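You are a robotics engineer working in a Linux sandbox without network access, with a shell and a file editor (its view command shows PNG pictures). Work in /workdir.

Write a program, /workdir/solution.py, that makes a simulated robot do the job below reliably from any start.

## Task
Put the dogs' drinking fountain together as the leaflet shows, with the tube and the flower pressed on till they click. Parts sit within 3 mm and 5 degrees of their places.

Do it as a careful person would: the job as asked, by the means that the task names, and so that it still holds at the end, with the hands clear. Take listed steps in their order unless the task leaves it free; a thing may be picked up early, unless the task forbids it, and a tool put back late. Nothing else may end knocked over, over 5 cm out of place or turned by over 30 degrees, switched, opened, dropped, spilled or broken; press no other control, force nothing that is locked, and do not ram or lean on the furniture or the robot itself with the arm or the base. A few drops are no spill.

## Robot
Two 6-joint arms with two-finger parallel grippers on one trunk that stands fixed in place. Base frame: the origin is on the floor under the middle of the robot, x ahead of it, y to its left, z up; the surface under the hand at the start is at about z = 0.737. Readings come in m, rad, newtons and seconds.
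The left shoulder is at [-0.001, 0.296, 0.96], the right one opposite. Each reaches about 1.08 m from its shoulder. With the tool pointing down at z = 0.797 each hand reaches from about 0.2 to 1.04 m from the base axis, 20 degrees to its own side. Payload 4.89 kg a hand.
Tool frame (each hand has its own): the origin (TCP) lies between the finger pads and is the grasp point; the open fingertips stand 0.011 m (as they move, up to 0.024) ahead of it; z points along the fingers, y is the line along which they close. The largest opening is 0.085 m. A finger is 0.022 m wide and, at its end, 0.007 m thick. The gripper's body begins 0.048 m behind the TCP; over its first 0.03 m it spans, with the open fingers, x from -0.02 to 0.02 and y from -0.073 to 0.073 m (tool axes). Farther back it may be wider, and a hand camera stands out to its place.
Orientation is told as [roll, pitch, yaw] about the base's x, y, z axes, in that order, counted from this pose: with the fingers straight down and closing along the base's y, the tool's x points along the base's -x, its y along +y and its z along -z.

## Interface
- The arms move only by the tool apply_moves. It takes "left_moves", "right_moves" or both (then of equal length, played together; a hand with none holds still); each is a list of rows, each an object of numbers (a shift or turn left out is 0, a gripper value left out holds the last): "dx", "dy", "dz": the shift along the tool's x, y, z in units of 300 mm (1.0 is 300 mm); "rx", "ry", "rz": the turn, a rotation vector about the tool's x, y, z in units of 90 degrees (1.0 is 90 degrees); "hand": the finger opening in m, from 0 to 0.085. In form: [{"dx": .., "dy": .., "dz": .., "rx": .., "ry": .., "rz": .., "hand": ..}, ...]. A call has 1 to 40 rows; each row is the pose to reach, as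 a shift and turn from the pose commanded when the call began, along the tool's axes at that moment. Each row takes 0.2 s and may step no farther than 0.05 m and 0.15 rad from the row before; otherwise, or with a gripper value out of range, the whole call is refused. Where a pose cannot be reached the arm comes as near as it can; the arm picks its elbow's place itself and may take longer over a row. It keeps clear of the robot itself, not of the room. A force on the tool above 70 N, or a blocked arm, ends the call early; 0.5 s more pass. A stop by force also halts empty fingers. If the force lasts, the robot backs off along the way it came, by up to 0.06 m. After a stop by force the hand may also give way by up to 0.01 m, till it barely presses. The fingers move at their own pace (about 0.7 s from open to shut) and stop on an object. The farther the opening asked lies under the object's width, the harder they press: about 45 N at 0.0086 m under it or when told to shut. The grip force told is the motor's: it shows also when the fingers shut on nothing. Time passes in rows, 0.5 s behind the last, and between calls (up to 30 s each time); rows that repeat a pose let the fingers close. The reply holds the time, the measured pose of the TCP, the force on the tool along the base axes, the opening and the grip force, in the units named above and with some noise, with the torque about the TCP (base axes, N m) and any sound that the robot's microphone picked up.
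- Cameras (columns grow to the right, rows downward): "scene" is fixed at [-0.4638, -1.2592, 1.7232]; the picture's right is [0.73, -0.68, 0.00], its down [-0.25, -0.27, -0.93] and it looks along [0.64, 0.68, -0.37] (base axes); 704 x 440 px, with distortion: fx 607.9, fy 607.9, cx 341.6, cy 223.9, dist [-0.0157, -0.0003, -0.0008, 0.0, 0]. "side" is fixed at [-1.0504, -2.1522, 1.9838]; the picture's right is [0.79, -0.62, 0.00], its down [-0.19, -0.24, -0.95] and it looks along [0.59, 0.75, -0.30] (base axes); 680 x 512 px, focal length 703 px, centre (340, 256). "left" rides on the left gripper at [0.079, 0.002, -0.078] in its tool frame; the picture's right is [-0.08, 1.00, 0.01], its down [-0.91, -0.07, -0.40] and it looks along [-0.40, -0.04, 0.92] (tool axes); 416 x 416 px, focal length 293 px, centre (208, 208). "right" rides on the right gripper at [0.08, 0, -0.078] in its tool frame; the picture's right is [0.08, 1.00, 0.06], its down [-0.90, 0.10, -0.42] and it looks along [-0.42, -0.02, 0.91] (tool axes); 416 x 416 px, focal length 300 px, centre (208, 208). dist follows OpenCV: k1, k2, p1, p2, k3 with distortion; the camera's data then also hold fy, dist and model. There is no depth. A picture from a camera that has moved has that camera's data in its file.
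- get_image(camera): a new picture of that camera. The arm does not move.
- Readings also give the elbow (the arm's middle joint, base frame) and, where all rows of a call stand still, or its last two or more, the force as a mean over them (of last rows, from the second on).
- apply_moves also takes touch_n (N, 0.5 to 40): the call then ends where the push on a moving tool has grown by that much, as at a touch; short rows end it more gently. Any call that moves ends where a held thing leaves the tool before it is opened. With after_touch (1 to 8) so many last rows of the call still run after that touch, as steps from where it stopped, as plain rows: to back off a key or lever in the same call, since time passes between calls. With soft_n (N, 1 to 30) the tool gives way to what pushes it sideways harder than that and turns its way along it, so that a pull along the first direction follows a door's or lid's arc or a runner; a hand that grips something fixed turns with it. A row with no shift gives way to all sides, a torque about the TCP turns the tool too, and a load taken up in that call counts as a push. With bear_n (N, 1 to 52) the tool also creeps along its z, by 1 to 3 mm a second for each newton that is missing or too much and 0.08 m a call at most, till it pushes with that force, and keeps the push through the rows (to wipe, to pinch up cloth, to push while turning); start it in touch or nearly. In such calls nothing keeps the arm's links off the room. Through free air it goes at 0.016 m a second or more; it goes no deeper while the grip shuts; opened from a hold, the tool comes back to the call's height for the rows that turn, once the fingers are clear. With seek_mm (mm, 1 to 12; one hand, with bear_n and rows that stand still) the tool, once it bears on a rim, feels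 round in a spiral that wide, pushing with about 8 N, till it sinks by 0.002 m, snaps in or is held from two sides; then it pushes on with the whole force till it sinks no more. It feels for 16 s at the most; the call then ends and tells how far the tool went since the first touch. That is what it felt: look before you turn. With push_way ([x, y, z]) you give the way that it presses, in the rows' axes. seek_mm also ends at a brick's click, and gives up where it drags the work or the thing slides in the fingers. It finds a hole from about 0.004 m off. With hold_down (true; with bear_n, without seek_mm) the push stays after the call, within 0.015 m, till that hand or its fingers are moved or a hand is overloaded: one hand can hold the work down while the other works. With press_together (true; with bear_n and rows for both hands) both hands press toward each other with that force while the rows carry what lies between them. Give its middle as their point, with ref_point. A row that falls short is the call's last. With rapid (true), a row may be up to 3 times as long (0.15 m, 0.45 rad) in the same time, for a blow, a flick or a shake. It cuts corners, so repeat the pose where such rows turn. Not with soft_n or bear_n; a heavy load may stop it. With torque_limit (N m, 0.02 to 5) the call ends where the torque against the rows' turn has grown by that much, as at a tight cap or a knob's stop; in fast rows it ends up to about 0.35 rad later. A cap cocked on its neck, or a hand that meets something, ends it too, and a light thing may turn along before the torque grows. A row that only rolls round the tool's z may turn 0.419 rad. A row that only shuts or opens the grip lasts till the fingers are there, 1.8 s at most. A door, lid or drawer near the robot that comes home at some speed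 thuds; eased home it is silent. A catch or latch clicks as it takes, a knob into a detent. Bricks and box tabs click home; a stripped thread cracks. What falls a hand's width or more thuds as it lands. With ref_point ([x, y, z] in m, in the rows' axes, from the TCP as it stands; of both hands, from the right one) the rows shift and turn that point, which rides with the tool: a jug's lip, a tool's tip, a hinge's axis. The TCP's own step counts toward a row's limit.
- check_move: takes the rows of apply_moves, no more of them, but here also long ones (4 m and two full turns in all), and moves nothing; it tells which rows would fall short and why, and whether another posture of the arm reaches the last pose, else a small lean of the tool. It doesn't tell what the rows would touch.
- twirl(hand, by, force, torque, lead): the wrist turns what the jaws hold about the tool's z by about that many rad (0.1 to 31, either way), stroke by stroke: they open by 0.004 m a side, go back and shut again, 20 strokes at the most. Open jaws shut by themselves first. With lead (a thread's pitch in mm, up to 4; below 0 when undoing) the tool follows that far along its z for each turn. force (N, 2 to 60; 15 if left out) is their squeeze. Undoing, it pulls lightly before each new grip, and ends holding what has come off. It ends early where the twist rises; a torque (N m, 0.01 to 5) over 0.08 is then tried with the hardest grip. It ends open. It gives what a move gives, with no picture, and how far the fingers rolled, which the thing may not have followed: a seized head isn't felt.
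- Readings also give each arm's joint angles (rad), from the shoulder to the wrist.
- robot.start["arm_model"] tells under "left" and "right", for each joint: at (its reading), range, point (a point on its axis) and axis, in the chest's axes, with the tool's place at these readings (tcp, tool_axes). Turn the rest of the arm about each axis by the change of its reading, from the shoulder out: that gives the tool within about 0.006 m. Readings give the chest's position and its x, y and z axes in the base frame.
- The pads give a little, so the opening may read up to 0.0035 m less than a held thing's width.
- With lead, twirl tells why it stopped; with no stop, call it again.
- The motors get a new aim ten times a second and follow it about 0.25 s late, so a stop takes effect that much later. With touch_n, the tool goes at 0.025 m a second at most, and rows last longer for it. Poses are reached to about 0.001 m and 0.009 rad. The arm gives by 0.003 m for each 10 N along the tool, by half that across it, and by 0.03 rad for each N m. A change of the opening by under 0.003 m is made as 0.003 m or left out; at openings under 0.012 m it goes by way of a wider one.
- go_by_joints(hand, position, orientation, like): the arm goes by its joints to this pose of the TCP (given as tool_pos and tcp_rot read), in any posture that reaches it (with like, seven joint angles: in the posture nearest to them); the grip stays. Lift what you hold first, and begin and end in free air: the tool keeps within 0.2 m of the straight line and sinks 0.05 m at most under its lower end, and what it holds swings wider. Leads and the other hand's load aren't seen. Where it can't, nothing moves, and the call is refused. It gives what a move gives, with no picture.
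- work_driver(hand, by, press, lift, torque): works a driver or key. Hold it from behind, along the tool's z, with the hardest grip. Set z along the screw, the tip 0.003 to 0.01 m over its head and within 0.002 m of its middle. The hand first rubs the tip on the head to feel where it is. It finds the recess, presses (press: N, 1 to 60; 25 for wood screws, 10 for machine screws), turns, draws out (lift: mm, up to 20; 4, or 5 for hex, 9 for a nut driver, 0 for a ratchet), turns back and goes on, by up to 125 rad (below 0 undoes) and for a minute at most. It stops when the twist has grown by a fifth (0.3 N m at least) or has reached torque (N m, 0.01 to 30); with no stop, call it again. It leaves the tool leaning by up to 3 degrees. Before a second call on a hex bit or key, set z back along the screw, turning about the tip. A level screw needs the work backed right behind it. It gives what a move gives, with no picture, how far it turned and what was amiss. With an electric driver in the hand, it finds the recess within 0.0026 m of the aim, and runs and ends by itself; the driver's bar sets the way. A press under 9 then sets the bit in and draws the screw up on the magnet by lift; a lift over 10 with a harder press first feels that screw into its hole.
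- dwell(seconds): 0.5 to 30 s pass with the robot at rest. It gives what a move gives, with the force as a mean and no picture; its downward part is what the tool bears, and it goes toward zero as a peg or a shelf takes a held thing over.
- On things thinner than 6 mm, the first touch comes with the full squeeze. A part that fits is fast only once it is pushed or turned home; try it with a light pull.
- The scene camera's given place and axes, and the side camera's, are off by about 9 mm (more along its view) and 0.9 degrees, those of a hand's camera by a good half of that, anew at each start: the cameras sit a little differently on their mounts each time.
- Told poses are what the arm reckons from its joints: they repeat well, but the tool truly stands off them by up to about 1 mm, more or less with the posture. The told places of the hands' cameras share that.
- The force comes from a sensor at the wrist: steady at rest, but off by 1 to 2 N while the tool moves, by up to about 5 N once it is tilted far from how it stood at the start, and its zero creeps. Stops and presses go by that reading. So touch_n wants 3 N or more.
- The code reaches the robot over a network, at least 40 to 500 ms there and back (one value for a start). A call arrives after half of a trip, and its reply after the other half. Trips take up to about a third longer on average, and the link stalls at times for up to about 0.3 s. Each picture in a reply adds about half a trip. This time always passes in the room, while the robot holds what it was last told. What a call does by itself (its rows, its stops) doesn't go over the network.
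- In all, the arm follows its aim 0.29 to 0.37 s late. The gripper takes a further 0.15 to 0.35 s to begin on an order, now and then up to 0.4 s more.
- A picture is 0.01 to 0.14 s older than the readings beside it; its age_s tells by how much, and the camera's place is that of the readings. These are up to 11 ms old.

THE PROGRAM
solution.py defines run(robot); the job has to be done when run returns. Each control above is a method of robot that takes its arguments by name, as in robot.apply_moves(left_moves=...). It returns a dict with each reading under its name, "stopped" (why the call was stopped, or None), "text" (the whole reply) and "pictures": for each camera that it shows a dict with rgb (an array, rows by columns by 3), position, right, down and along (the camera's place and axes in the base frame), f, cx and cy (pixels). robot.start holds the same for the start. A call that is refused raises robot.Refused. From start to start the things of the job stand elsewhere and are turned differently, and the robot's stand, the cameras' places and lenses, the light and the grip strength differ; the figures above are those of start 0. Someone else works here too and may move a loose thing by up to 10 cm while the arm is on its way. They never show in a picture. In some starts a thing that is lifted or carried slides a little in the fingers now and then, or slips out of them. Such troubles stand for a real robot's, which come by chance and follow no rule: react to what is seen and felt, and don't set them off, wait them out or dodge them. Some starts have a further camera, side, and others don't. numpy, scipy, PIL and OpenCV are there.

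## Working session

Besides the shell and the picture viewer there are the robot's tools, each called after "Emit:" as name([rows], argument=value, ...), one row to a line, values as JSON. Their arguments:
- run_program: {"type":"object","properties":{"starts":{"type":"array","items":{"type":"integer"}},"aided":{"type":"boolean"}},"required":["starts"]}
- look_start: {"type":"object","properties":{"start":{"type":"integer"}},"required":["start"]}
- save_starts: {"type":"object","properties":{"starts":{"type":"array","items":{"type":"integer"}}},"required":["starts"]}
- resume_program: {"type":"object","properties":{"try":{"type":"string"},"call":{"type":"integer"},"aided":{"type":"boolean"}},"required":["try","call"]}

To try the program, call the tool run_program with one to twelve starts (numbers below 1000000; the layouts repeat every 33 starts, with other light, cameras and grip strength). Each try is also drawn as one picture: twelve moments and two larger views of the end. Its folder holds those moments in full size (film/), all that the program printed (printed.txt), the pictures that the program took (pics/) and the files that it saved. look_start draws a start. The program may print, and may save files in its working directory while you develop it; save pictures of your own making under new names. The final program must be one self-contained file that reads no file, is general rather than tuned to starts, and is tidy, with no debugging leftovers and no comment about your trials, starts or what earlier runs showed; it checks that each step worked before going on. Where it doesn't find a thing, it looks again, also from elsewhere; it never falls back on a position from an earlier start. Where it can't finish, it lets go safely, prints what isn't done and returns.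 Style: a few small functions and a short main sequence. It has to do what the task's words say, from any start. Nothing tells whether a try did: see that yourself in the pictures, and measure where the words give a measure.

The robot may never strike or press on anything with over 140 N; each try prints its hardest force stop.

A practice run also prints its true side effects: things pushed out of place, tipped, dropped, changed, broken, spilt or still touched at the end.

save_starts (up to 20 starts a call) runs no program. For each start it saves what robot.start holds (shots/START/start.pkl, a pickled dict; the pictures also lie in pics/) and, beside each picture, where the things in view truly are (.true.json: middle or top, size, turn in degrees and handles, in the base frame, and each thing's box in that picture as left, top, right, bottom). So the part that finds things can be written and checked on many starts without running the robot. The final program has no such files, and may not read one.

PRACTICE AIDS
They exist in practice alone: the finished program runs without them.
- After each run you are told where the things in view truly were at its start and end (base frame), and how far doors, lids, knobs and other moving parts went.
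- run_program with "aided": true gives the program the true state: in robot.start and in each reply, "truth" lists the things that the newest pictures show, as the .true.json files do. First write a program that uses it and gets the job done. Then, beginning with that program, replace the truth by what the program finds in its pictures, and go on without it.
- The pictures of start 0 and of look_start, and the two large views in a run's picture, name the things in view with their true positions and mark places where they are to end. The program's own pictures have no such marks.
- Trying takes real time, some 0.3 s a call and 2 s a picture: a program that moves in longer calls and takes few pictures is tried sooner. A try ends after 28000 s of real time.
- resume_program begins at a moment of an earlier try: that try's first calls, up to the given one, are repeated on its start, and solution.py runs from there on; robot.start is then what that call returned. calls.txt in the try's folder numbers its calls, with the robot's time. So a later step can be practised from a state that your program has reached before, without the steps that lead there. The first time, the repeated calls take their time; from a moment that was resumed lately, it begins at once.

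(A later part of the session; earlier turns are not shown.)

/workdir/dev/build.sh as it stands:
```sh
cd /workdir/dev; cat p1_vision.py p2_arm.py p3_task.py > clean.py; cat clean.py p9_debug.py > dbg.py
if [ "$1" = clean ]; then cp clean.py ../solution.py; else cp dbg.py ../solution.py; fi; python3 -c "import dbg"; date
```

Emit:
run_program(starts=[206,207,208,209,210,211,212,213,214,215], aided=true)

```text
start 206: the program ran to its end; ended at 589 s after 284 calls; force stops 0; side effects: none; picture: runs/044_start206/film.png
truly, at the start (base frame, m): fountain basin middle [0.917, -0.131, 0.785], turned -21.0 degrees; fountain pump middle [0.842, 0.078, 0.775], turned 151.0 degrees; foam sleeve middle [0.887, 0.225, 0.765], turned -19.0 degrees; filter holder middle [0.878, -0.393, 0.767], turned -109.0 degrees; carbon cartridge middle [0.722, -0.456, 0.762], turned 7.0 degrees; drinking dish middle [0.985, 0.113, 0.769], turned -54.0 degrees; riser tube middle [0.862, -0.496, 0.794], turned -148.0 degrees; flower spout middle [0.642, -0.328, 0.759], turned 62.0 degrees; spout parts board middle [0.828, -0.41, 0.754], turned -119.0 degrees
truly, at the end (base frame, m): fountain basin middle [0.917, -0.131, 0.785], turned -21.0 degrees; fountain pump middle [0.918, -0.131, 0.773], turned 137.0 degrees; foam sleeve middle [0.918, -0.131, 0.772], turned -47.0 degrees; filter holder middle [0.918, -0.131, 0.806], turned -96.0 degrees; carbon cartridge middle [0.918, -0.132, 0.805], turned 37.0 degrees; drinking dish middle [0.918, -0.132, 0.834], turned -63.0 degrees; riser tube middle [0.918, -0.131, 0.825], turned -11.0 degrees; flower spout middle [0.918, -0.131, 0.87], turned 87.0 degrees
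[call 112] Trouble: forced drop
[call 168] Trouble: forced drop
[call 284] The fountain is complete.

start 207: the program ran to its end; ended at 584 s after 250 calls; force stops 0; side effects: none; picture: runs/044_start207/film.png
truly, at the start (base frame, m): fountain basin middle [0.794, -0.029, 0.773], turned -115.0 degrees; fountain pump middle [0.77, 0.165, 0.763], turned -34.0 degrees; foam sleeve middle [0.835, 0.317, 0.753], turned -176.0 degrees; filter holder middle [0.833, -0.263, 0.755], turned 86.0 degrees; carbon cartridge middle [0.607, -0.222, 0.742], turned -4.0 degrees; drinking dish middle [0.913, 0.205, 0.757], turned 157.0 degrees; riser tube middle [0.825, -0.373, 0.782], turned -35.0 degrees; flower spout middle [0.711, -0.208, 0.755], turned 87.0 degrees; spout parts board middle [0.803, -0.265, 0.742], turned -105.0 degrees; pump parts board middle [0.877, 0.226, 0.739], turned -109.0 degrees
truly, at the end (base frame, m): fountain basin middle [0.794, -0.029, 0.773], turned -115.0 degrees; fountain pump middle [0.795, -0.029, 0.761], turned -33.0 degrees; foam sleeve middle [0.795, -0.029, 0.76], turned 171.0 degrees; filter holder middle [0.795, -0.029, 0.794], turned 104.0 degrees; carbon cartridge middle [0.796, -0.029, 0.793], turned 11.0 degrees; drinking dish middle [0.795, -0.029, 0.822], turned 143.0 degrees; riser tube middle [0.795, -0.029, 0.812], turned -32.0 degrees; flower spout middle [0.795, -0.029, 0.857], turned 90.0 degrees
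[call 94] Trouble: forced drop
[call 189] Trouble: forced drop
[call 250] The fountain is complete.

start 208: the program ran to its end; ended at 1833 s after 573 calls; force stops 0; side effects: none; picture: runs/044_start208/film.png
truly, at the start (base frame, m): fountain basin middle [0.842, -0.002, 0.783], turned -99.0 degrees; fountain pump middle [0.735, 0.183, 0.773], turned -57.0 degrees; foam sleeve middle [0.772, 0.354, 0.763], turned 67.0 degrees; filter holder middle [0.89, -0.238, 0.765], turned 3.0 degrees; carbon cartridge middle [0.56, -0.342, 0.752], turned -111.0 degrees; drinking dish middle [0.871, 0.25, 0.767], turned 119.0 degrees; riser tube middle [0.937, -0.364, 0.792], turned 148.0 degrees; flower spout middle [0.647, -0.227, 0.757], turned -71.0 degrees; pump parts board middle [0.84, 0.247, 0.749], turned -103.0 degrees; spout parts board middle [0.855, -0.276, 0.752], turned -96.0 degrees
truly, at the end (base frame, m): fountain basin middle [0.843, -0.002, 0.783], turned -99.0 degrees; foam sleeve middle [0.843, -0.002, 0.77], turned 51.0 degrees; filter holder middle [0.844, -0.002, 0.804], turned 13.0 degrees; carbon cartridge middle [0.844, -0.002, 0.803], turned -98.0 degrees; drinking dish middle [0.844, -0.002, 0.832], turned 97.0 degrees; riser tube middle [0.843, -0.002, 0.822], turned 118.0 degrees; flower spout middle [0.843, -0.002, 0.868], turned -149.0 degrees
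[call 50] Trouble: forced drop
[call 127] Trouble: forced drop
[call 466] Trouble: forced drop
[call 525] Trouble: forced drop
[call 573] The fountain is complete.

start 209: the program ran to its end; ended at 543 s after 290 calls; force stops 0; side effects: none; picture: runs/044_start209/film.png
truly, at the start (base frame, m): fountain basin middle [0.831, 0.183, 0.78], turned 97.0 degrees; fountain pump middle [0.676, 0.451, 0.77], turned -78.0 degrees; foam sleeve middle [0.658, 0.537, 0.76], turned -9.0 degrees; filter holder middle [0.786, 0.504, 0.762], turned -108.0 degrees; carbon cartridge middle [0.551, -0.102, 0.749], turned 30.0 degrees; drinking dish middle [0.883, -0.034, 0.764], turned 12.0 degrees; riser tube middle [0.92, -0.136, 0.789], turned 4.0 degrees; flower spout middle [0.671, -0.079, 0.754], turned 132.0 degrees; pump parts board middle [0.749, 0.483, 0.746], turned -74.0 degrees
truly, at the end (base frame, m): fountain basin middle [0.833, 0.181, 0.78], turned 97.0 degrees; fountain pump middle [0.833, 0.182, 0.768], turned -84.0 degrees; foam sleeve middle [0.833, 0.182, 0.767], turned -58.0 degrees; filter holder middle [0.834, 0.182, 0.801], turned -141.0 degrees; carbon cartridge middle [0.835, 0.183, 0.8], turned 48.0 degrees; drinking dish middle [0.834, 0.182, 0.829], turned 8.0 degrees; riser tube middle [0.833, 0.182, 0.819], turned -10.0 degrees; flower spout middle [0.833, 0.182, 0.865], turned 148.0 degrees
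[call 44] Trouble: the pump is not where it was
[call 74] Trouble: forced drop
[call 159] Trouble: forced drop
[call 290] The fountain is complete.

start 210: the program ran to its end; ended at 2970 s after 751 calls; force stops 0; side effects: none; picture: runs/044_start210/film.png
truly, at the start (base frame, m): fountain basin middle [0.757, -0.181, 0.773], turned -106.0 degrees; fountain pump middle [0.757, -0.021, 0.763], turned -130.0 degrees; foam sleeve middle [0.753, 0.121, 0.753], turned 68.0 degrees; filter holder middle [0.774, -0.402, 0.755], turned 61.0 degrees; carbon cartridge middle [0.464, -0.335, 0.743], turned 176.0 degrees; drinking dish middle [0.864, 0.031, 0.757], turned 57.0 degrees; riser tube middle [0.791, -0.529, 0.782], turned -127.0 degrees; flower spout middle [0.571, -0.396, 0.747], turned 77.0 degrees; pump parts board middle [0.837, 0.053, 0.739], turned -96.0 degrees; spout parts board middle [0.753, -0.435, 0.742], turned -107.0 degrees
truly, at the end (base frame, m): fountain basin middle [0.757, -0.181, 0.773], turned -106.0 degrees; fountain pump middle [0.756, -0.181, 0.761], turned -129.0 degrees; foam sleeve middle [0.756, -0.181, 0.76], turned 49.0 degrees; filter holder middle [0.776, -0.405, 0.755], turned 62.0 degrees; carbon cartridge middle [0.464, -0.335, 0.743], turned 176.0 degrees; drinking dish middle [0.864, 0.031, 0.757], turned 57.0 degrees; riser tube middle [0.535, -1.207, 0.661], turned -93.0 degrees; flower spout middle [0.571, -0.396, 0.747], turned 77.0 degrees; pump parts board middle [0.837, 0.053, 0.739], turned -96.0 degrees; fountain leaflet middle [1.061, -0.254, 0.866], turned -106.0 degrees; pink gift box left outer wall middle [0.776, -0.005, 0.53], turned to -0.0 degrees (shut 90.0, open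 0.0); pink gift box middle [0.763, -0.122, 0.53], turned -96.0 degrees; pink gift box left front ear middle [0.689, -0.002, 0.53], turned to -0.0 degrees (shut 90.0, open 0.0); pink gift box left inner wall middle [0.784, 0.058, 0.53], turned to 0.0 degrees (shut 90.0, open 0.0); pink gift box front wall middle [0.676, -0.112, 0.53], turned to -0.0 degrees (shut 90.0, open 0.0); spout parts board middle [0.755, -0.437, 0.742], turned -106.0 degrees
truly, parts that move: pink gift box front wall turns from 90 (shut) to 0 (open) degrees: -0 at the start, -0 to -0 on the way, -0 at the end; pink gift box left front ear turns from 90 (shut) to 0 (open) degrees: -0 at the start, -0 to -0 on the way, -0 at the end; pink gift box left outer wall turns from 90 (shut) to 0 (open) degrees: -0 at the start, -0 to -0 on the way, -0 at the end; pink gift box left inner wall turns from 90 (shut) to 0 (open) degrees: 0 at the start, 0 to 0 on the way, 0 at the end
[call 93] Trouble: forced drop
[call 193] Trouble: the riser tube is not where it was
[call 290] Trouble: the fingers missed the riser tube
[call 603] Trouble: the fingers missed the riser tube
[call 751] *{f'{self.side}_moves': rows}, **options))
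              ~~~~~~~~~~~~~~~~~~~~~~^^^^^^^^^^^^^^^^^^^^^^^^^^^^^^^^^^^^^^^^^^^
  File "solution.py", line 1248, in call
    if len(_LOG) > 750: raise RuntimeError('debug cap')
                        ^^^^^^^^^^^^^^^^^^^^^^^^^^^^^^^
RuntimeError: debug cap

start 211: the program ran to its end; ended at 931 s after 364 calls; force stops 0; side effects: none; picture: runs/044_start211/film.png
truly, at the start (base frame, m): fountain basin middle [0.875, 0.025, 0.771], turned -3.0 degrees; fountain pump middle [0.693, 0.279, 0.761], turned -169.0 degrees; foam sleeve middle [0.709, 0.409, 0.751], turned 133.0 degrees; filter holder middle [0.814, 0.337, 0.753], turned 145.0 degrees; carbon cartridge middle [0.754, -0.295, 0.748], turned 165.0 degrees; drinking dish middle [0.843, -0.206, 0.755], turned 6.0 degrees; riser tube middle [0.888, -0.324, 0.78], turned -171.0 degrees; flower spout middle [0.628, -0.218, 0.745], turned -32.0 degrees; spout parts board middle [0.826, -0.245, 0.74], turned -92.0 degrees; pump parts board middle [0.782, 0.324, 0.737], turned -91.0 degrees
truly, at the end (base frame, m): fountain basin middle [0.875, 0.025, 0.771], turned -3.0 degrees; foam sleeve middle [0.875, 0.025, 0.758], turned 104.0 degrees; filter holder middle [0.876, 0.025, 0.792], turned 132.0 degrees; carbon cartridge middle [0.876, 0.025, 0.791], turned 158.0 degrees; drinking dish middle [0.876, 0.025, 0.82], turned 24.0 degrees; flower spout middle [0.876, 0.025, 0.856], turned -30.0 degrees
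[call 43] Trouble: the pump is not where it was
[call 119] Trouble: forced drop
[call 148] Trouble: the fingers missed the riser tube
[call 177] Trouble: the fingers missed the riser tube
[call 272] Trouble: forced drop
[call 364] The fountain is complete.

start 212: the program ran to its end; ended at 884 s after 382 calls; force stops 0; side effects: none; picture: runs/044_start212/film.png
truly, at the start (base frame, m): fountain basin middle [0.762, -0.154, 0.774], turned -90.0 degrees; fountain pump middle [0.767, 0.063, 0.764], turned -180.0 degrees; foam sleeve middle [0.786, 0.211, 0.754], turned 16.0 degrees; filter holder middle [0.832, -0.396, 0.756], turned -102.0 degrees; carbon cartridge middle [0.757, -0.488, 0.751], turned 112.0 degrees; drinking dish middle [0.881, 0.105, 0.758], turned -140.0 degrees; riser tube middle [0.907, -0.492, 0.783], turned -103.0 degrees; flower spout middle [0.621, -0.412, 0.748], turned -77.0 degrees; spout parts board middle [0.81, -0.41, 0.743], turned -79.0 degrees; pump parts board middle [0.846, 0.111, 0.74], turned -99.0 degrees
truly, at the end (base frame, m): fountain basin middle [0.763, -0.154, 0.774], turned -90.0 degrees; fountain pump middle [0.762, -0.153, 0.762], turned 159.0 degrees; foam sleeve middle [0.763, -0.154, 0.761], turned 8.0 degrees; filter holder middle [0.763, -0.153, 0.795], turned -85.0 degrees; carbon cartridge middle [0.762, -0.153, 0.794], turned 143.0 degrees; drinking dish middle [0.763, -0.154, 0.823], turned -154.0 degrees; riser tube middle [0.762, -0.153, 0.813], turned 130.0 degrees; flower spout middle [0.762, -0.153, 0.858], turned -149.0 degrees
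[call 44] Trouble: forced drop
[call 99] Trouble: the foam sleeve has slipped; putting the foam sleeve back
[call 106] Trouble: the foam sleeve has to be taken anew
[call 159] Trouble: forced drop
[call 343] Trouble: forced drop
[call 382] The fountain is complete.

start 213: the program ran to its end; ended at 484 s after 223 calls; force stops 0; side effects: none; picture: runs/044_start213/film.png
truly, at the start (base frame, m): fountain basin middle [0.725, -0.055, 0.786], turned 84.0 degrees; fountain pump middle [0.689, 0.188, 0.776], turned 47.0 degrees; foam sleeve middle [0.721, 0.306, 0.766], turned -5.0 degrees; filter holder middle [0.853, -0.236, 0.768], turned 50.0 degrees; carbon cartridge middle [0.673, -0.391, 0.755], turned -111.0 degrees; drinking dish middle [0.818, 0.175, 0.77], turned -144.0 degrees; riser tube middle [0.941, -0.338, 0.795], turned 62.0 degrees; flower spout middle [0.527, -0.256, 0.76], turned -70.0 degrees; pump parts board middle [0.781, 0.197, 0.752], turned -106.0 degrees; spout parts board middle [0.84, -0.266, 0.755], turned -68.0 degrees
truly, at the end (base frame, m): fountain basin middle [0.725, -0.055, 0.786], turned 84.0 degrees; fountain pump middle [0.725, -0.055, 0.774], turned 32.0 degrees; foam sleeve middle [0.725, -0.056, 0.773], turned -35.0 degrees; filter holder middle [0.725, -0.055, 0.807], turned 64.0 degrees; drinking dish middle [0.725, -0.055, 0.835], turned -155.0 degrees; riser tube middle [0.725, -0.055, 0.825], turned 77.0 degrees; flower spout middle [0.725, -0.055, 0.87], turned -90.0 degrees
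[call 93] Trouble: forced drop
[call 223] The fountain is complete.

start 214: the program ran to its end; ended at 1000 s after 458 calls; force stops 0; side effects: none; picture: runs/044_start214/film.png
truly, at the start (base frame, m): fountain basin middle [0.899, -0.165, 0.781], turned -112.0 degrees; fountain pump middle [0.803, 0.085, 0.771], turned -46.0 degrees; foam sleeve middle [0.82, 0.198, 0.761], turned -35.0 degrees; filter holder middle [0.816, -0.394, 0.763], turned 81.0 degrees; carbon cartridge middle [0.536, -0.356, 0.751], turned 50.0 degrees; drinking dish middle [0.934, 0.11, 0.765], turned -41.0 degrees; riser tube middle [0.86, -0.515, 0.79], turned -7.0 degrees; flower spout middle [0.635, -0.387, 0.755], turned 6.0 degrees; spout parts board middle [0.808, -0.417, 0.75], turned -94.0 degrees
truly, at the end (base frame, m): fountain basin middle [0.899, -0.165, 0.781], turned -112.0 degrees; fountain pump middle [0.899, -0.166, 0.769], turned -61.0 degrees; foam sleeve middle [0.899, -0.165, 0.768], turned -62.0 degrees; filter holder middle [0.899, -0.165, 0.802], turned 166.0 degrees; carbon cartridge middle [0.899, -0.164, 0.801], turned -59.0 degrees; drinking dish middle [0.899, -0.165, 0.83], turned -8.0 degrees; riser tube middle [0.899, -0.166, 0.821], turned 107.0 degrees; flower spout middle [0.899, -0.166, 0.866], turned 30.0 degrees
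[call 109] Trouble: forced drop
[call 147] Trouble: stopped in row 5 (right hand): the held thing left the tool; the commanded pose is now the measured one
[call 192] Trouble: stopped in row 5 (right hand): the held thing left the tool; the commanded pose is now the measured one
[call 255] Trouble: forced drop
[call 303] Trouble: forced drop
[call 332] Trouble: stopped in row 7 (right hand): the held thing left the tool; the commanded pose is now the measured one
[call 400] Trouble: stopped in row 5 (right hand): the held thing left the tool; the commanded pose is now the measured one
[call 458] The fountain is complete.

start 215: the program ran to its end; ended at 706 s after 314 calls; force stops 0; side effects: none; picture: runs/044_start215/film.png
truly, at the start (base frame, m): fountain basin middle [0.823, 0.041, 0.784], turned -147.0 degrees; fountain pump middle [0.767, 0.202, 0.774], turned 173.0 degrees; foam sleeve middle [0.697, 0.334, 0.764], turned -20.0 degrees; filter holder middle [0.825, 0.341, 0.766], turned 7.0 degrees; carbon cartridge middle [0.659, -0.277, 0.753], turned 5.0 degrees; drinking dish middle [0.875, -0.171, 0.768], turned -126.0 degrees; riser tube middle [0.946, -0.283, 0.793], turned -81.0 degrees; flower spout middle [0.609, -0.155, 0.758], turned 86.0 degrees
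truly, at the end (base frame, m): fountain basin middle [0.824, 0.041, 0.784], turned -147.0 degrees; foam sleeve middle [0.824, 0.041, 0.771], turned -76.0 degrees; filter holder middle [0.824, 0.041, 0.805], turned -6.0 degrees; carbon cartridge middle [0.824, 0.041, 0.804], turned 20.0 degrees; drinking dish middle [0.824, 0.041, 0.833], turned -110.0 degrees; riser tube middle [0.824, 0.041, 0.824], turned -36.0 degrees; flower spout middle [0.824, 0.041, 0.869], turned 90.0 degrees
truly, parts that move: pink gift box front wall turns from 90 (shut) to 0 (open) degrees: 0 at the start, 0 to 0 on the way, 0 at the end; pink gift box right inner wall turns from 90 (shut) to 0 (open) degrees: 0 at the start, 0 to 0 on the way, 0 at the end
[call 72] Trouble: forced drop
[call 125] Trouble: forced drop
[call 183] Trouble: forced drop
[call 271] Trouble: the flower is not where it was
[call 314] The fountain is complete.
```

```bash
cd /workdir/dev; sh build.sh clean; awk 'length>120' ../solution.py | head; wc -l ../solution.py; grep -n "_CHANCE\|_TUBEDROP\|truth\|imwrite\|open(" ../solution.py; cp ../solution.py good045.py; python -m pyflakes ../solution.py 2>/dev/null | head
```

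```text
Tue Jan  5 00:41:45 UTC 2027
1208 ../solution.py
```

```bash
cd /workdir; sed -n 1,420p solution.py
```

```text
"""Puts the dogs' drinking fountain together in the order of its leaflet.

The hand cameras find each part by fitting its shape to the edges in their pictures. A part is gripped, measured
in the fingers, lowered onto the fountain by feel and looked at once more; the tube and the flower must also be
heard to click. A part that was moved or has slipped is searched for and taken anew.
"""
from collections import namedtuple
from contextlib import suppress
from functools import cache
from itertools import product

import cv2
import numpy as np
from scipy.spatial.transform import Rotation

MM = 0.001
DEG = np.pi / 180
UP = np.array([0.0, 0.0, 1.0])
DOWN = np.diag([-1.0, 1.0, -1.0])
BOTH_WAYS = ((0, 0, 0), (np.pi, 0, 0))
TABLE = 0.737       # rough height of the table top; the cameras measure it
BOARD = 8 * MM      # thickness of the boards that parts may stand on
REACH = 0.808       # from the shoulder to the wrist, with the arm all but straight
ELBOW_ROOM = 0.47   # how far left of the basin a wrist is well clear of the wall
OVERSHOOT = 0.03    # how far past the fountain a wide part is held, so that the camera sees the basin's rim


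# ---------------------------------------------------------------- parts

class Part:
    """A round part; lengths are given in mm and kept in m.

    rings: its shape as (inner radius, outer radius, bottom, top[, depth of petals]), upward from its foot
    hue, light: its colour's direction from grey in degrees, or else its range of log brightness against the table
    sure: the support from the pictures at which there is no need to search on
    grip: the width to hold, its height, the lowest height for a fingertip, and how far under the width to close
    seat, entry: the height of its foot over the table when it is home, and where it first meets the fountain
    short: how far short of home it may stop and yet be on its way in
    mate: the part that it has to be centred on
    push: the opening of the fingers, and the height of their tips over its foot, to press it down
    steepest: the greatest tilt, in degrees, at which it can come to lie; a plain ring has no upside
    """

    def __init__(self, name, rings, hue=None, light=(-9, 9), sure=0.66, grip=(0, 0, 0, 0), seat=0, entry=0, short=2,
                 mate=None, push=(0, 0), clicks=False, steepest=160):
        self.name, self.hue, self.light, self.sure, self.mate, self.clicks = name, hue, light, sure, mate, clicks
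        self.rings = np.array([(*ring, 0)[:5] for ring in rings]) * MM
        self.body = max(self.rings, key=lambda ring: (ring[1] ** 2 - ring[0] ** 2) * (ring[3] - ring[2]))
        self.radius = (self.rings[:, 1] + self.rings[:, 4]).max()
        self.height, self.wide, self.steepest = self.rings[:, 3].max(), self.radius > 0.05, steepest * DEG
        self.width, self.grip_height, self.grip_floor, self.squeeze = np.array(grip) * MM
        self.seat, self.entry, self.short, self.push_gap, self.push_height = np.array((seat, entry, short) + push) * MM
        self.pose, self.astray, self.clicked, self.misses = None, False, False, 0


BASIN = Part('basin', ((80.5, 84, 5.5, 79.6), (72, 80.5, 10, 46.6), (0, 72, 6, 10), (22.3, 29, 10, 14.3)), hue=132)
PUMP = Part('pump', ((0, 21.4, 0.8, 30), (0, 4.3, 32, 42.5)), light=(-9, -0.25), sure=0.58,
            grip=(43, 22, 11, 9), seat=6, entry=15, push=(22, 31))
FOAM = Part('foam sleeve', ((22.1, 28.9, 0.8, 23.5),), hue=-85,
            grip=(58, 15, 5, 5), seat=14.5, entry=38, short=14, mate=PUMP, push=(46, 24), steepest=90)
TUBE = Part('riser tube', ((0, 7.4, 0, 72), (0, 5.3, 0, 0), (0, 4.3, 72, 81)), light=(-1.3, 0.35), sure=0.48,
            grip=(15, 58, 30, 15), seat=38, entry=50, short=4, mate=PUMP, push=(0, 82), clicks=True)
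HOLDER = Part('filter holder', ((74, 78, 0, 14), (13, 74, 0, 4), (8, 13, 4, 27.5)),
              grip=(26, 20, 7, 10), seat=46.6, entry=120, short=2.8, mate=TUBE, push=(60, 4), steepest=60)
CARTRIDGE = Part('cartridge', ((13.5, 28.9, 0.8, 17.3),), hue=-172,
                 grip=(58, 12, 4.5, 10), seat=50.6, entry=120, mate=HOLDER, push=(36, 18), steepest=90)
DISH = Part('drinking dish', ((81.9, 85, 6.4, 13.5), (15, 81, 6.4, 9.7), (8, 15, 9.7, 31)),
            grip=(30, 24, 12.5, 11), seat=73.3, entry=120, short=2.8, mate=TUBE, push=(60, 10), steepest=60)
FLOWER = Part('flower', ((5, 12.5, 0, 15), (0, 24.6, 15, 22.6, 2.6), (0, 9.1, 22.6, 25.8), (0, 2.6, 27.5, 28)),
              hue=8, sure=0.6, grip=(53, 19, 5, 12), seat=110, entry=120, short=5, mate=DISH, push=(0, 28),
              clicks=True, steepest=180)
LEAFLET = (PUMP, FOAM, TUBE, HOLDER, CARTRIDGE, DISH, FLOWER)


class Trouble(Exception):
    """A step did not work out."""


# ---------------------------------------------------------------- geometry

def frame(position=(0, 0, 0), axes=np.eye(3)):
    pose = np.eye(4)
    pose[:3, :3], pose[:3, 3] = axes, position
    return pose


def turn(vector):
    return Rotation.from_rotvec(vector).as_matrix()


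def nudged(pose, step):
    """The pose shifted and turned along its own axes."""
    return pose @ frame(step[:3], turn(step[3:]))


def between(pose, other):
    """The step that nudges the pose into the other."""
    local = np.linalg.inv(pose) @ other
    return np.r_[local[:3, 3], Rotation.from_matrix(local[:3, :3]).as_rotvec()]


def swung(pose, height, turns):
    """The pose turned by each of the rotation vectors about the point at this height on its axis."""
    return [pose @ frame(height * UP, turn(vector)) @ frame(-height * UP) for vector in turns]


def shifted(pose, shift):
    return frame(shift) @ pose


def carried(pose, points):
    """Points given in the pose's frame, taken to the outer frame."""
    return points @ pose[:3, :3].T + pose[:3, 3]


def unit(vectors):
    return vectors / (np.linalg.norm(vectors, axis=-1, keepdims=True) + 1e-12)


def apart(one, other):
    """The level distance between two poses."""
    return np.linalg.norm(one[:2, 3] - other[:2, 3])


def tilt(pose):
    return np.arccos(pose[2, 2].clip(-1, 1))


def best(finds):
    """Of pairs of pose and score, the one with the highest score."""
    return max(finds, key=lambda find: find[1], default=(None, 0))


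def ranked(finds):
    return sorted(finds, key=lambda find: -find[-1])


def circle(radius, height, angles, petals=0.0):
    radius = radius + petals * np.cos(6 * angles)
    return np.c_[radius * np.cos(angles), radius * np.sin(angles), np.full(len(angles), height)]


def hidden(points, eye, part, margin=-0.3 * MM):
    """Which points the part hides from the eye; all in the part's frame."""
    ray = eye - points + 1e-9
    nearest = -(points[:, :2] * ray[:, :2]).sum(1) / (ray[:, :2] ** 2).sum(1)
    result = np.zeros(len(points), bool)
    for inner, outer, bottom, top, petals in part.rings:
        faces = (np.array([[bottom - margin], [top + margin]]) - points[:, 2]) / ray[:, 2]
        enter, leave = np.sort(faces, axis=0).clip(0, 1)
        x, y, _ = (points + np.array([enter, leave, nearest.clip(enter, leave)])[..., None] * ray).T
        radii = np.hypot(x, y) - petals * np.cos(6 * np.arctan2(y, x))
        result |= (leave > enter) & (radii.min(1) < outer + margin) & (radii.max(1) > inner - margin)
    return result


def outline(part, eye, spacing):
    """Points and tangents of the part's edges as the eye sees them; all in the part's frame."""
    rims, points, tangents = set(), [], []
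    for inner, outer, bottom, top, petals in part.rings:
        rims |= {(radius, height, wave) for radius, wave in ((inner, 0), (outer, petals))
                 for height in (bottom, top) if radius}
        if not petals and np.hypot(*eye[:2]) > outer:
            flanks = np.arctan2(eye[1], eye[0]) + np.array([-1, 1]) * np.arccos(outer / np.hypot(*eye[:2]))
            for height in np.arange(bottom + spacing, top - spacing / 2, spacing):
                points.append(circle(outer, height, flanks))
                tangents.append([UP, UP])
    for radius, height, petals in sorted(rims):
        angles = np.linspace(0, 2 * np.pi, int(3 + 6 * radius / (1 + radius / 0.06) / spacing), endpoint=False)
        points.append(circle(radius, height, angles, petals))
        tangents.append(unit(circle(radius, height, angles + 0.01, petals) - points[-1]))
    points, tangents = np.vstack(points), np.vstack(tangents)
    shown = ~hidden(points, eye, part)
    return points[shown], tangents[shown]


def skin(part):
    """Points on the outside of the part."""
    return np.vstack([circle(outer, height, np.arange(0, 2 * np.pi, np.pi / (4 + outer // 0.01)))
                      for _, outer, bottom, top, _ in part.rings
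                      for height in np.linspace(bottom, top, 2 + int((top - bottom) / 0.015))])


def fingertip(gap):
    """How far the fingertips stand ahead of the TCP at this opening."""
    return np.sqrt(0.057 ** 2 - (gap / 2 - 0.005) ** 2) - 0.0325


# ---------------------------------------------------------------- seeing

def sample(image, pixels, border=0):
    maps = pixels.astype(np.float32).reshape(-1, pixels.shape[-2], 2)
    values = cv2.remap(image, maps, None, cv2.INTER_LINEAR, borderValue=border)
    return values.reshape(pixels.shape[:-1] + image.shape[2:])


def camera_pose(picture):
    axes = np.array([picture['right'], picture['down'], picture['along']]).T
    return frame(picture['position'], Rotation.from_matrix(axes).as_matrix())


class View:
    """A hand camera's picture, with its edge directions and the pixels that the gripper leaves free."""

    def __init__(self, picture, mount, correction, gap):
        told = camera_pose(picture)
        self.told, self.camera = told, told @ correction
        self.focal, self.centre = picture['f'], np.array([picture['cx'], picture['cy']]) - 0.5
        self.image = cv2.GaussianBlur(np.asarray(picture['rgb'], np.float32), (0, 0), 0.8)
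        dx, dy = (0.7 * cv2.Scharr(np.sqrt(self.image + 3), -1, i, 1 - i) for i in (1, 0))
        xx, yy, xy = (dx * dx).sum(2), (dy * dy).sum(2), (dx * dy).sum(2)
        self.noise = float(np.sqrt(np.percentile(xx + yy, 40)) + 0.3)
        self.edges = np.dstack([xx - yy, 2 * xy]) / (xx + yy + (2.5 * self.noise) ** 2)[..., None]
        self.free = np.zeros(xx.shape, np.float32)
        self.free[4:-4, 4:-4] = 1
        self.tool, self.likeness = told @ np.linalg.inv(mount), cache(self.likeness)
        self.blank_gripper(self.tool, gap)

    def blank_gripper(self, tool, gap):
        """Marks the pixels that fingers and palm cover."""
        tip, pad = fingertip(gap), gap / 2 - MM
        sections = [(0.012, pad, pad + 0.013, tip + MM), (0.014, pad, pad + 0.023, tip - 0.036),
                    (0.019, pad, pad + 0.034, tip - 0.048), (0.02, 0.006, 0.07, -0.06)]
        for side, pair in product((-1, 1), zip(sections, sections[1:])):
            self.blank(carried(tool, np.array([(x, side * y, z) for half, near, far, z in pair
                                               for x in (-half, half) for y in (near, far)])))
        self.blank(carried(tool, np.array(list(product((-0.021, 0.021), (-0.05, 0.05), (-0.046, -0.06))))))

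    def blank(self, points):
        cv2.fillConvexPoly(self.free, cv2.convexHull(self.project(points).round().astype(np.int32)), 0)

    def project(self, points, camera=None):
        camera = self.camera if camera is None else camera
        local = (points - camera[:3, 3]) @ camera[:3, :3]
        return local[..., :2] / local[..., 2:].clip(0.005) * self.focal + self.centre

    def contour(self, part, pose, others=(), spacing=2.5 * MM):
        """The part's visible edge points in its own frame, with their normals in the picture."""
        eye = self.camera[:3, 3]
        points, tangents = outline(part, carried(np.linalg.inv(pose), eye), spacing)
        for other in others:
            into = np.linalg.inv(other.pose)
            shown = ~hidden(carried(into @ pose, points), carried(into, eye), other, MM)
            points, tangents = points[shown], tangents[shown]
        along = self.project(carried(pose, points + tangents * 1e-4)) - self.project(carried(pose, points))
        return points, unit(along[:, ::-1] * (1, -1))

    def agreement(self, points, normals):
        """The summed fit of the picture's edges to these, and the number of them in sight."""
        if not len(normals):
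            return np.zeros((2,) + points.shape[:-2])
        pixels = self.project(points)
        wanted = np.c_[normals[:, 0] ** 2 - normals[:, 1] ** 2, 2 * normals[:, 0] * normals[:, 1]]
        free = sample(self.free, pixels)
        return np.array([((sample(self.edges, pixels) * wanted).sum(-1) * free).sum(-1), free.sum(-1)])

    def likeness(self, part):
        """Which pixels have the part's colour, taking the table for grey."""
        logs = np.log(self.image + 4)
        light = logs.mean(2)
        tint = logs - light[..., None]
        red, green, blue = np.moveaxis(tint - np.median(tint[self.free > 0], axis=0), 2, 0)
        colour = red - green + 1j * (blue - (red + green) / 2)
        light -= np.median(light[self.free > 0])
        if part.hue is None:
            return np.float32((abs(colour) < 0.25) & (light > part.light[0]) & (light < part.light[1]))
        return np.float32((abs(colour) > 0.18) & (abs(np.angle(colour / np.exp(1j * part.hue * DEG))) < 35 * DEG))

    def trace(self, part, pose, others, reach):
        """Pairs the part's edge points with the nearest strong edges within reach pixels."""
        points, normals = self.contour(part, pose, others)
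        if not len(points):
            return points, normals, normals, np.zeros(0)
        pixels = self.project(carried(pose, points))
        steps = np.arange(-reach - 1, reach + 1.01, 0.2)
        lines = pixels[:, None] + steps[:, None] * normals[:, None]
        colours = sum(sample(self.image, lines + k * normals[:, None, ::-1] * (1, -1)) for k in (-1.5, 0, 1.5)) / 3
        slope, steps = np.linalg.norm(colours[:, 8:] - colours[:, :-8], axis=2) / 1.6, steps[5:-5]
        peaks = slope[:, 1:-1] * (slope[:, 1:-1] >= np.maximum(slope[:, 2:], slope[:, :-2]))
        strength = peaks ** 2 / (peaks ** 2 + (3 * self.noise) ** 2)
        peak = (strength * np.exp(-(steps / reach) ** 2)).argmax(1)
        pixels = pixels + steps[peak, None] * normals
        return points, normals, pixels, strength[np.arange(len(peak)), peak] * (sample(self.free, pixels) > 0.99)


def support(views, part, pose, others=(), shifts=np.zeros((1, 3)), spacing=2.5 * MM, enough=0.05):
    """How well the pictures bear out the part at this pose, from 0 to 1, for each of the shifts.

    It is halved where only the length enough of its edges is in sight.
    """
    total = 0
    for view in views:
        points, normals = view.contour(part, pose, others, spacing)
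        total = total + view.agreement(carried(pose, points) + shifts[:, None], normals)
    return total[0] / (total[1] + enough / spacing)


def grid(reach, step, heights=(0,)):
    line = np.arange(-reach, reach + step / 2, step)
    return np.array(list(product(line, line, heights)))


def robust_step(misfit, weights, drift, slack, scale):
    """A Gauss-Newton step that shrinks the misfit (px) and keeps drift + step within about slack."""
    errors = misfit(np.zeros(len(slack)))
    jacobian = np.array([(misfit(1e-6 * way) - errors) / 1e-6 for way in np.eye(len(slack))]).T
    step = np.zeros(len(slack))
    for _ in range(6):
        weighted = jacobian.T * 0.1 * weights / (1 + ((errors + jacobian @ step) / scale) ** 2)
        step = -np.linalg.solve(weighted @ jacobian + np.diag(slack ** -2.0), weighted @ errors + drift / slack ** 2)
    return step


def refine(views, part, pose, slack, others=(), reaches=(4, 3, 2, 1.5)):
    """Fits the pose to the pictures' edges; slack is its freedom along and about its own axes."""
    drift = np.zeros(6)
    for reach in reaches:
        traces = [view.trace(part, pose, others, reach) for view in views]

        def misfit(step):
            return np.concatenate([((view.project(carried(nudged(pose, step), points)) - pixels) * normals).sum(1)
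                                   for view, (points, normals, pixels, _) in zip(views, traces)])

        step = robust_step(misfit, np.concatenate([trace[3] for trace in traces]), drift, np.array(slack), reach / 4)
        pose, drift = nudged(pose, step), drift + step
    return pose


def freedom(sideways, height, lean=0.0, spin=0.0):
    """Slack for refine, from mm and degrees."""
    return np.array([sideways * MM] * 2 + [height * MM] + [lean * DEG] * 2 + [spin * DEG]) + 1e-6


def spins(part, pose):
    """The turns of the pose about its axis that look different."""
    return [nudged(pose, (0, 0, 0, 0, 0, spin * DEG)) for spin in (range(0, 60, 10) if part is FLOWER else (0,))]


def match(views, part, poses, shifts, slack, others=(), tries=3):
    """The part's best pose near any of the poses under any of the shifts, and its support."""
    scores = np.array([support(views, part, pose, others, shifts, 4 * MM) for pose in poses])
    fits = [refine(views, part, shifted(poses[i], shifts[j]), slack, others)
            for i, j in zip(*np.unravel_index(np.argsort(-scores, None)[:tries], scores.shape))]
    return best((pose, support(views, part, pose, others)[0]) for pose in fits)


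def body_points(part):
    """A few points in the part's body; near the rim for the two discs, whose edges the basin's can pass for."""
    if part in (HOLDER, DISH):
        return circle(HOLDER.radius - 2 * MM, part.rings[0, 3], np.arange(20) * 2.4)
    inner, outer, bottom, top, _ = part.body
    points = circle(0.4 * inner + 0.6 * outer, 0, np.arange(10) * 2.4)
    points[:, 2] = np.linspace(bottom, top, 12)[1:-1]
    return points


def colour_share(views, part, pose, shifts=np.zeros((1, 3))):
    """The share of the part's body that shows its colour if it is at this pose, for each of the shifts."""
    like = seen = 0
    for view in views:
        pixels = view.project(carried(pose, body_points(part)) + shifts[:, None])
        free = sample(view.free, pixels, 1)
        like, seen = like + (sample(view.likeness(part), pixels) * free).sum(1), seen + free.sum(1)
    return like / (seen + 1.5)


def vetted(views, part, pose, score):
    """The find as it is, or with no support if too little of the part's colour shows there."""
    return pose, score * (colour_share(views, part, pose)[0] > (0.55 if part.wide else 0.35))


def search(views, part, middle, reach, heights, others=(), play=0.3):
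    """The likeliest upright pose of the part near middle, and its support; play is the heights' doubt in mm."""
    tile, finds = grid(0.045, 0.003, heights), []
    for corner in middle + grid(np.ceil(reach / 0.09 - 0.5) * 0.09, 0.09):
        near = np.linalg.norm(corner + tile - middle, axis=1) < reach
        shifts = tile[near & (colour_share(views, part, frame(corner), tile) > 0.6)]
        if len(shifts):
            scores = support(views, part, frame(corner), others, shifts, 7 * MM)
            finds.append((frame(corner + shifts[scores.argmax()]), scores.max()))
    return best(match(views, part, spins(part, pose), grid(0.003, 0.0015), freedom(5, play, 0, 20), others, 1)
                for pose, _ in ranked(finds)[:8])


def relief(spots, parts):
    """The height of the table, or of the upright parts on it, at the spots."""
    heights = spots[:, 2]
    for part in parts:
        radii = np.linalg.norm(spots[:, :2] - part.pose[:2, 3], axis=1)
        for inner, outer, _, top, _ in part.rings:
            heights = np.maximum(heights, (part.pose[2, 3] + top) * ((radii > inner - MM) & (radii < outer + MM)))
    return np.float32(heights)


def landings(part, spots, step, others):
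    """For attitudes all round: the part's pose, and the shifts that rest it on what lies at each spot of a grid."""
    ground = relief(spots, others).reshape(round(len(spots) ** 0.5), -1).T.copy()
    on_two_petals = turn((part is FLOWER) * 30 * DEG * UP)
    for slope in np.arange(0, part.steepest + DEG, 10 * DEG):
        for heading in np.linspace(0, 2 * np.pi, int(1.01 + 35 * np.sin(slope)), endpoint=False):
            axes = turn(heading * UP) @ turn((0, slope, 0)) @ on_two_petals
            pose = frame(-axes[:, 2] * part.height / 2, axes)
            points = carried(pose, skin(part))
            points[:, :2] -= (part is TUBE) * 5 * MM * unit(points[:, :2])  # it rolls right up against things
            heights = (sample(ground, (spots[:, None] - spots[0] + points)[..., :2] / step) - points[:, 2]).max(1)
            for level in spots[0, 2] + np.array([0, BOARD]):
                yield pose, np.c_[spots[:, :2], np.maximum(heights, level - points[:, 2].min())]


def settle(views, part, pose, others):
    """Like match, for a part that may lie askew, or the other way round, and is only roughly at this pose."""
    for tries in (1, 2):
        pose, _ = match(views, part, spins(part, pose), grid(0.002, 0.002, (-0.002, 0, 0.002)), freedom(5, 5, 8, 20),
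                        others, tries)
        pose = max(swung(pose, part.body[2:4].mean(), BOTH_WAYS),
                   key=lambda end: (tilt(end) <= part.steepest, support(views, part, end, others, enough=2)[0]))
    score, *slid = support(views, part, pose, others, np.outer((0, -12, -6, 6, 12), MM * pose[:3, 2]))
    if not part.wide:
        score = min(score, 0.2 + 2 * (score - np.mean(slid)))  # a mere straight edge would fit as well all along
    if part is TUBE and clearance(carried(pose, np.outer(range(12, 79), MM * UP)), others) < -MM:
```

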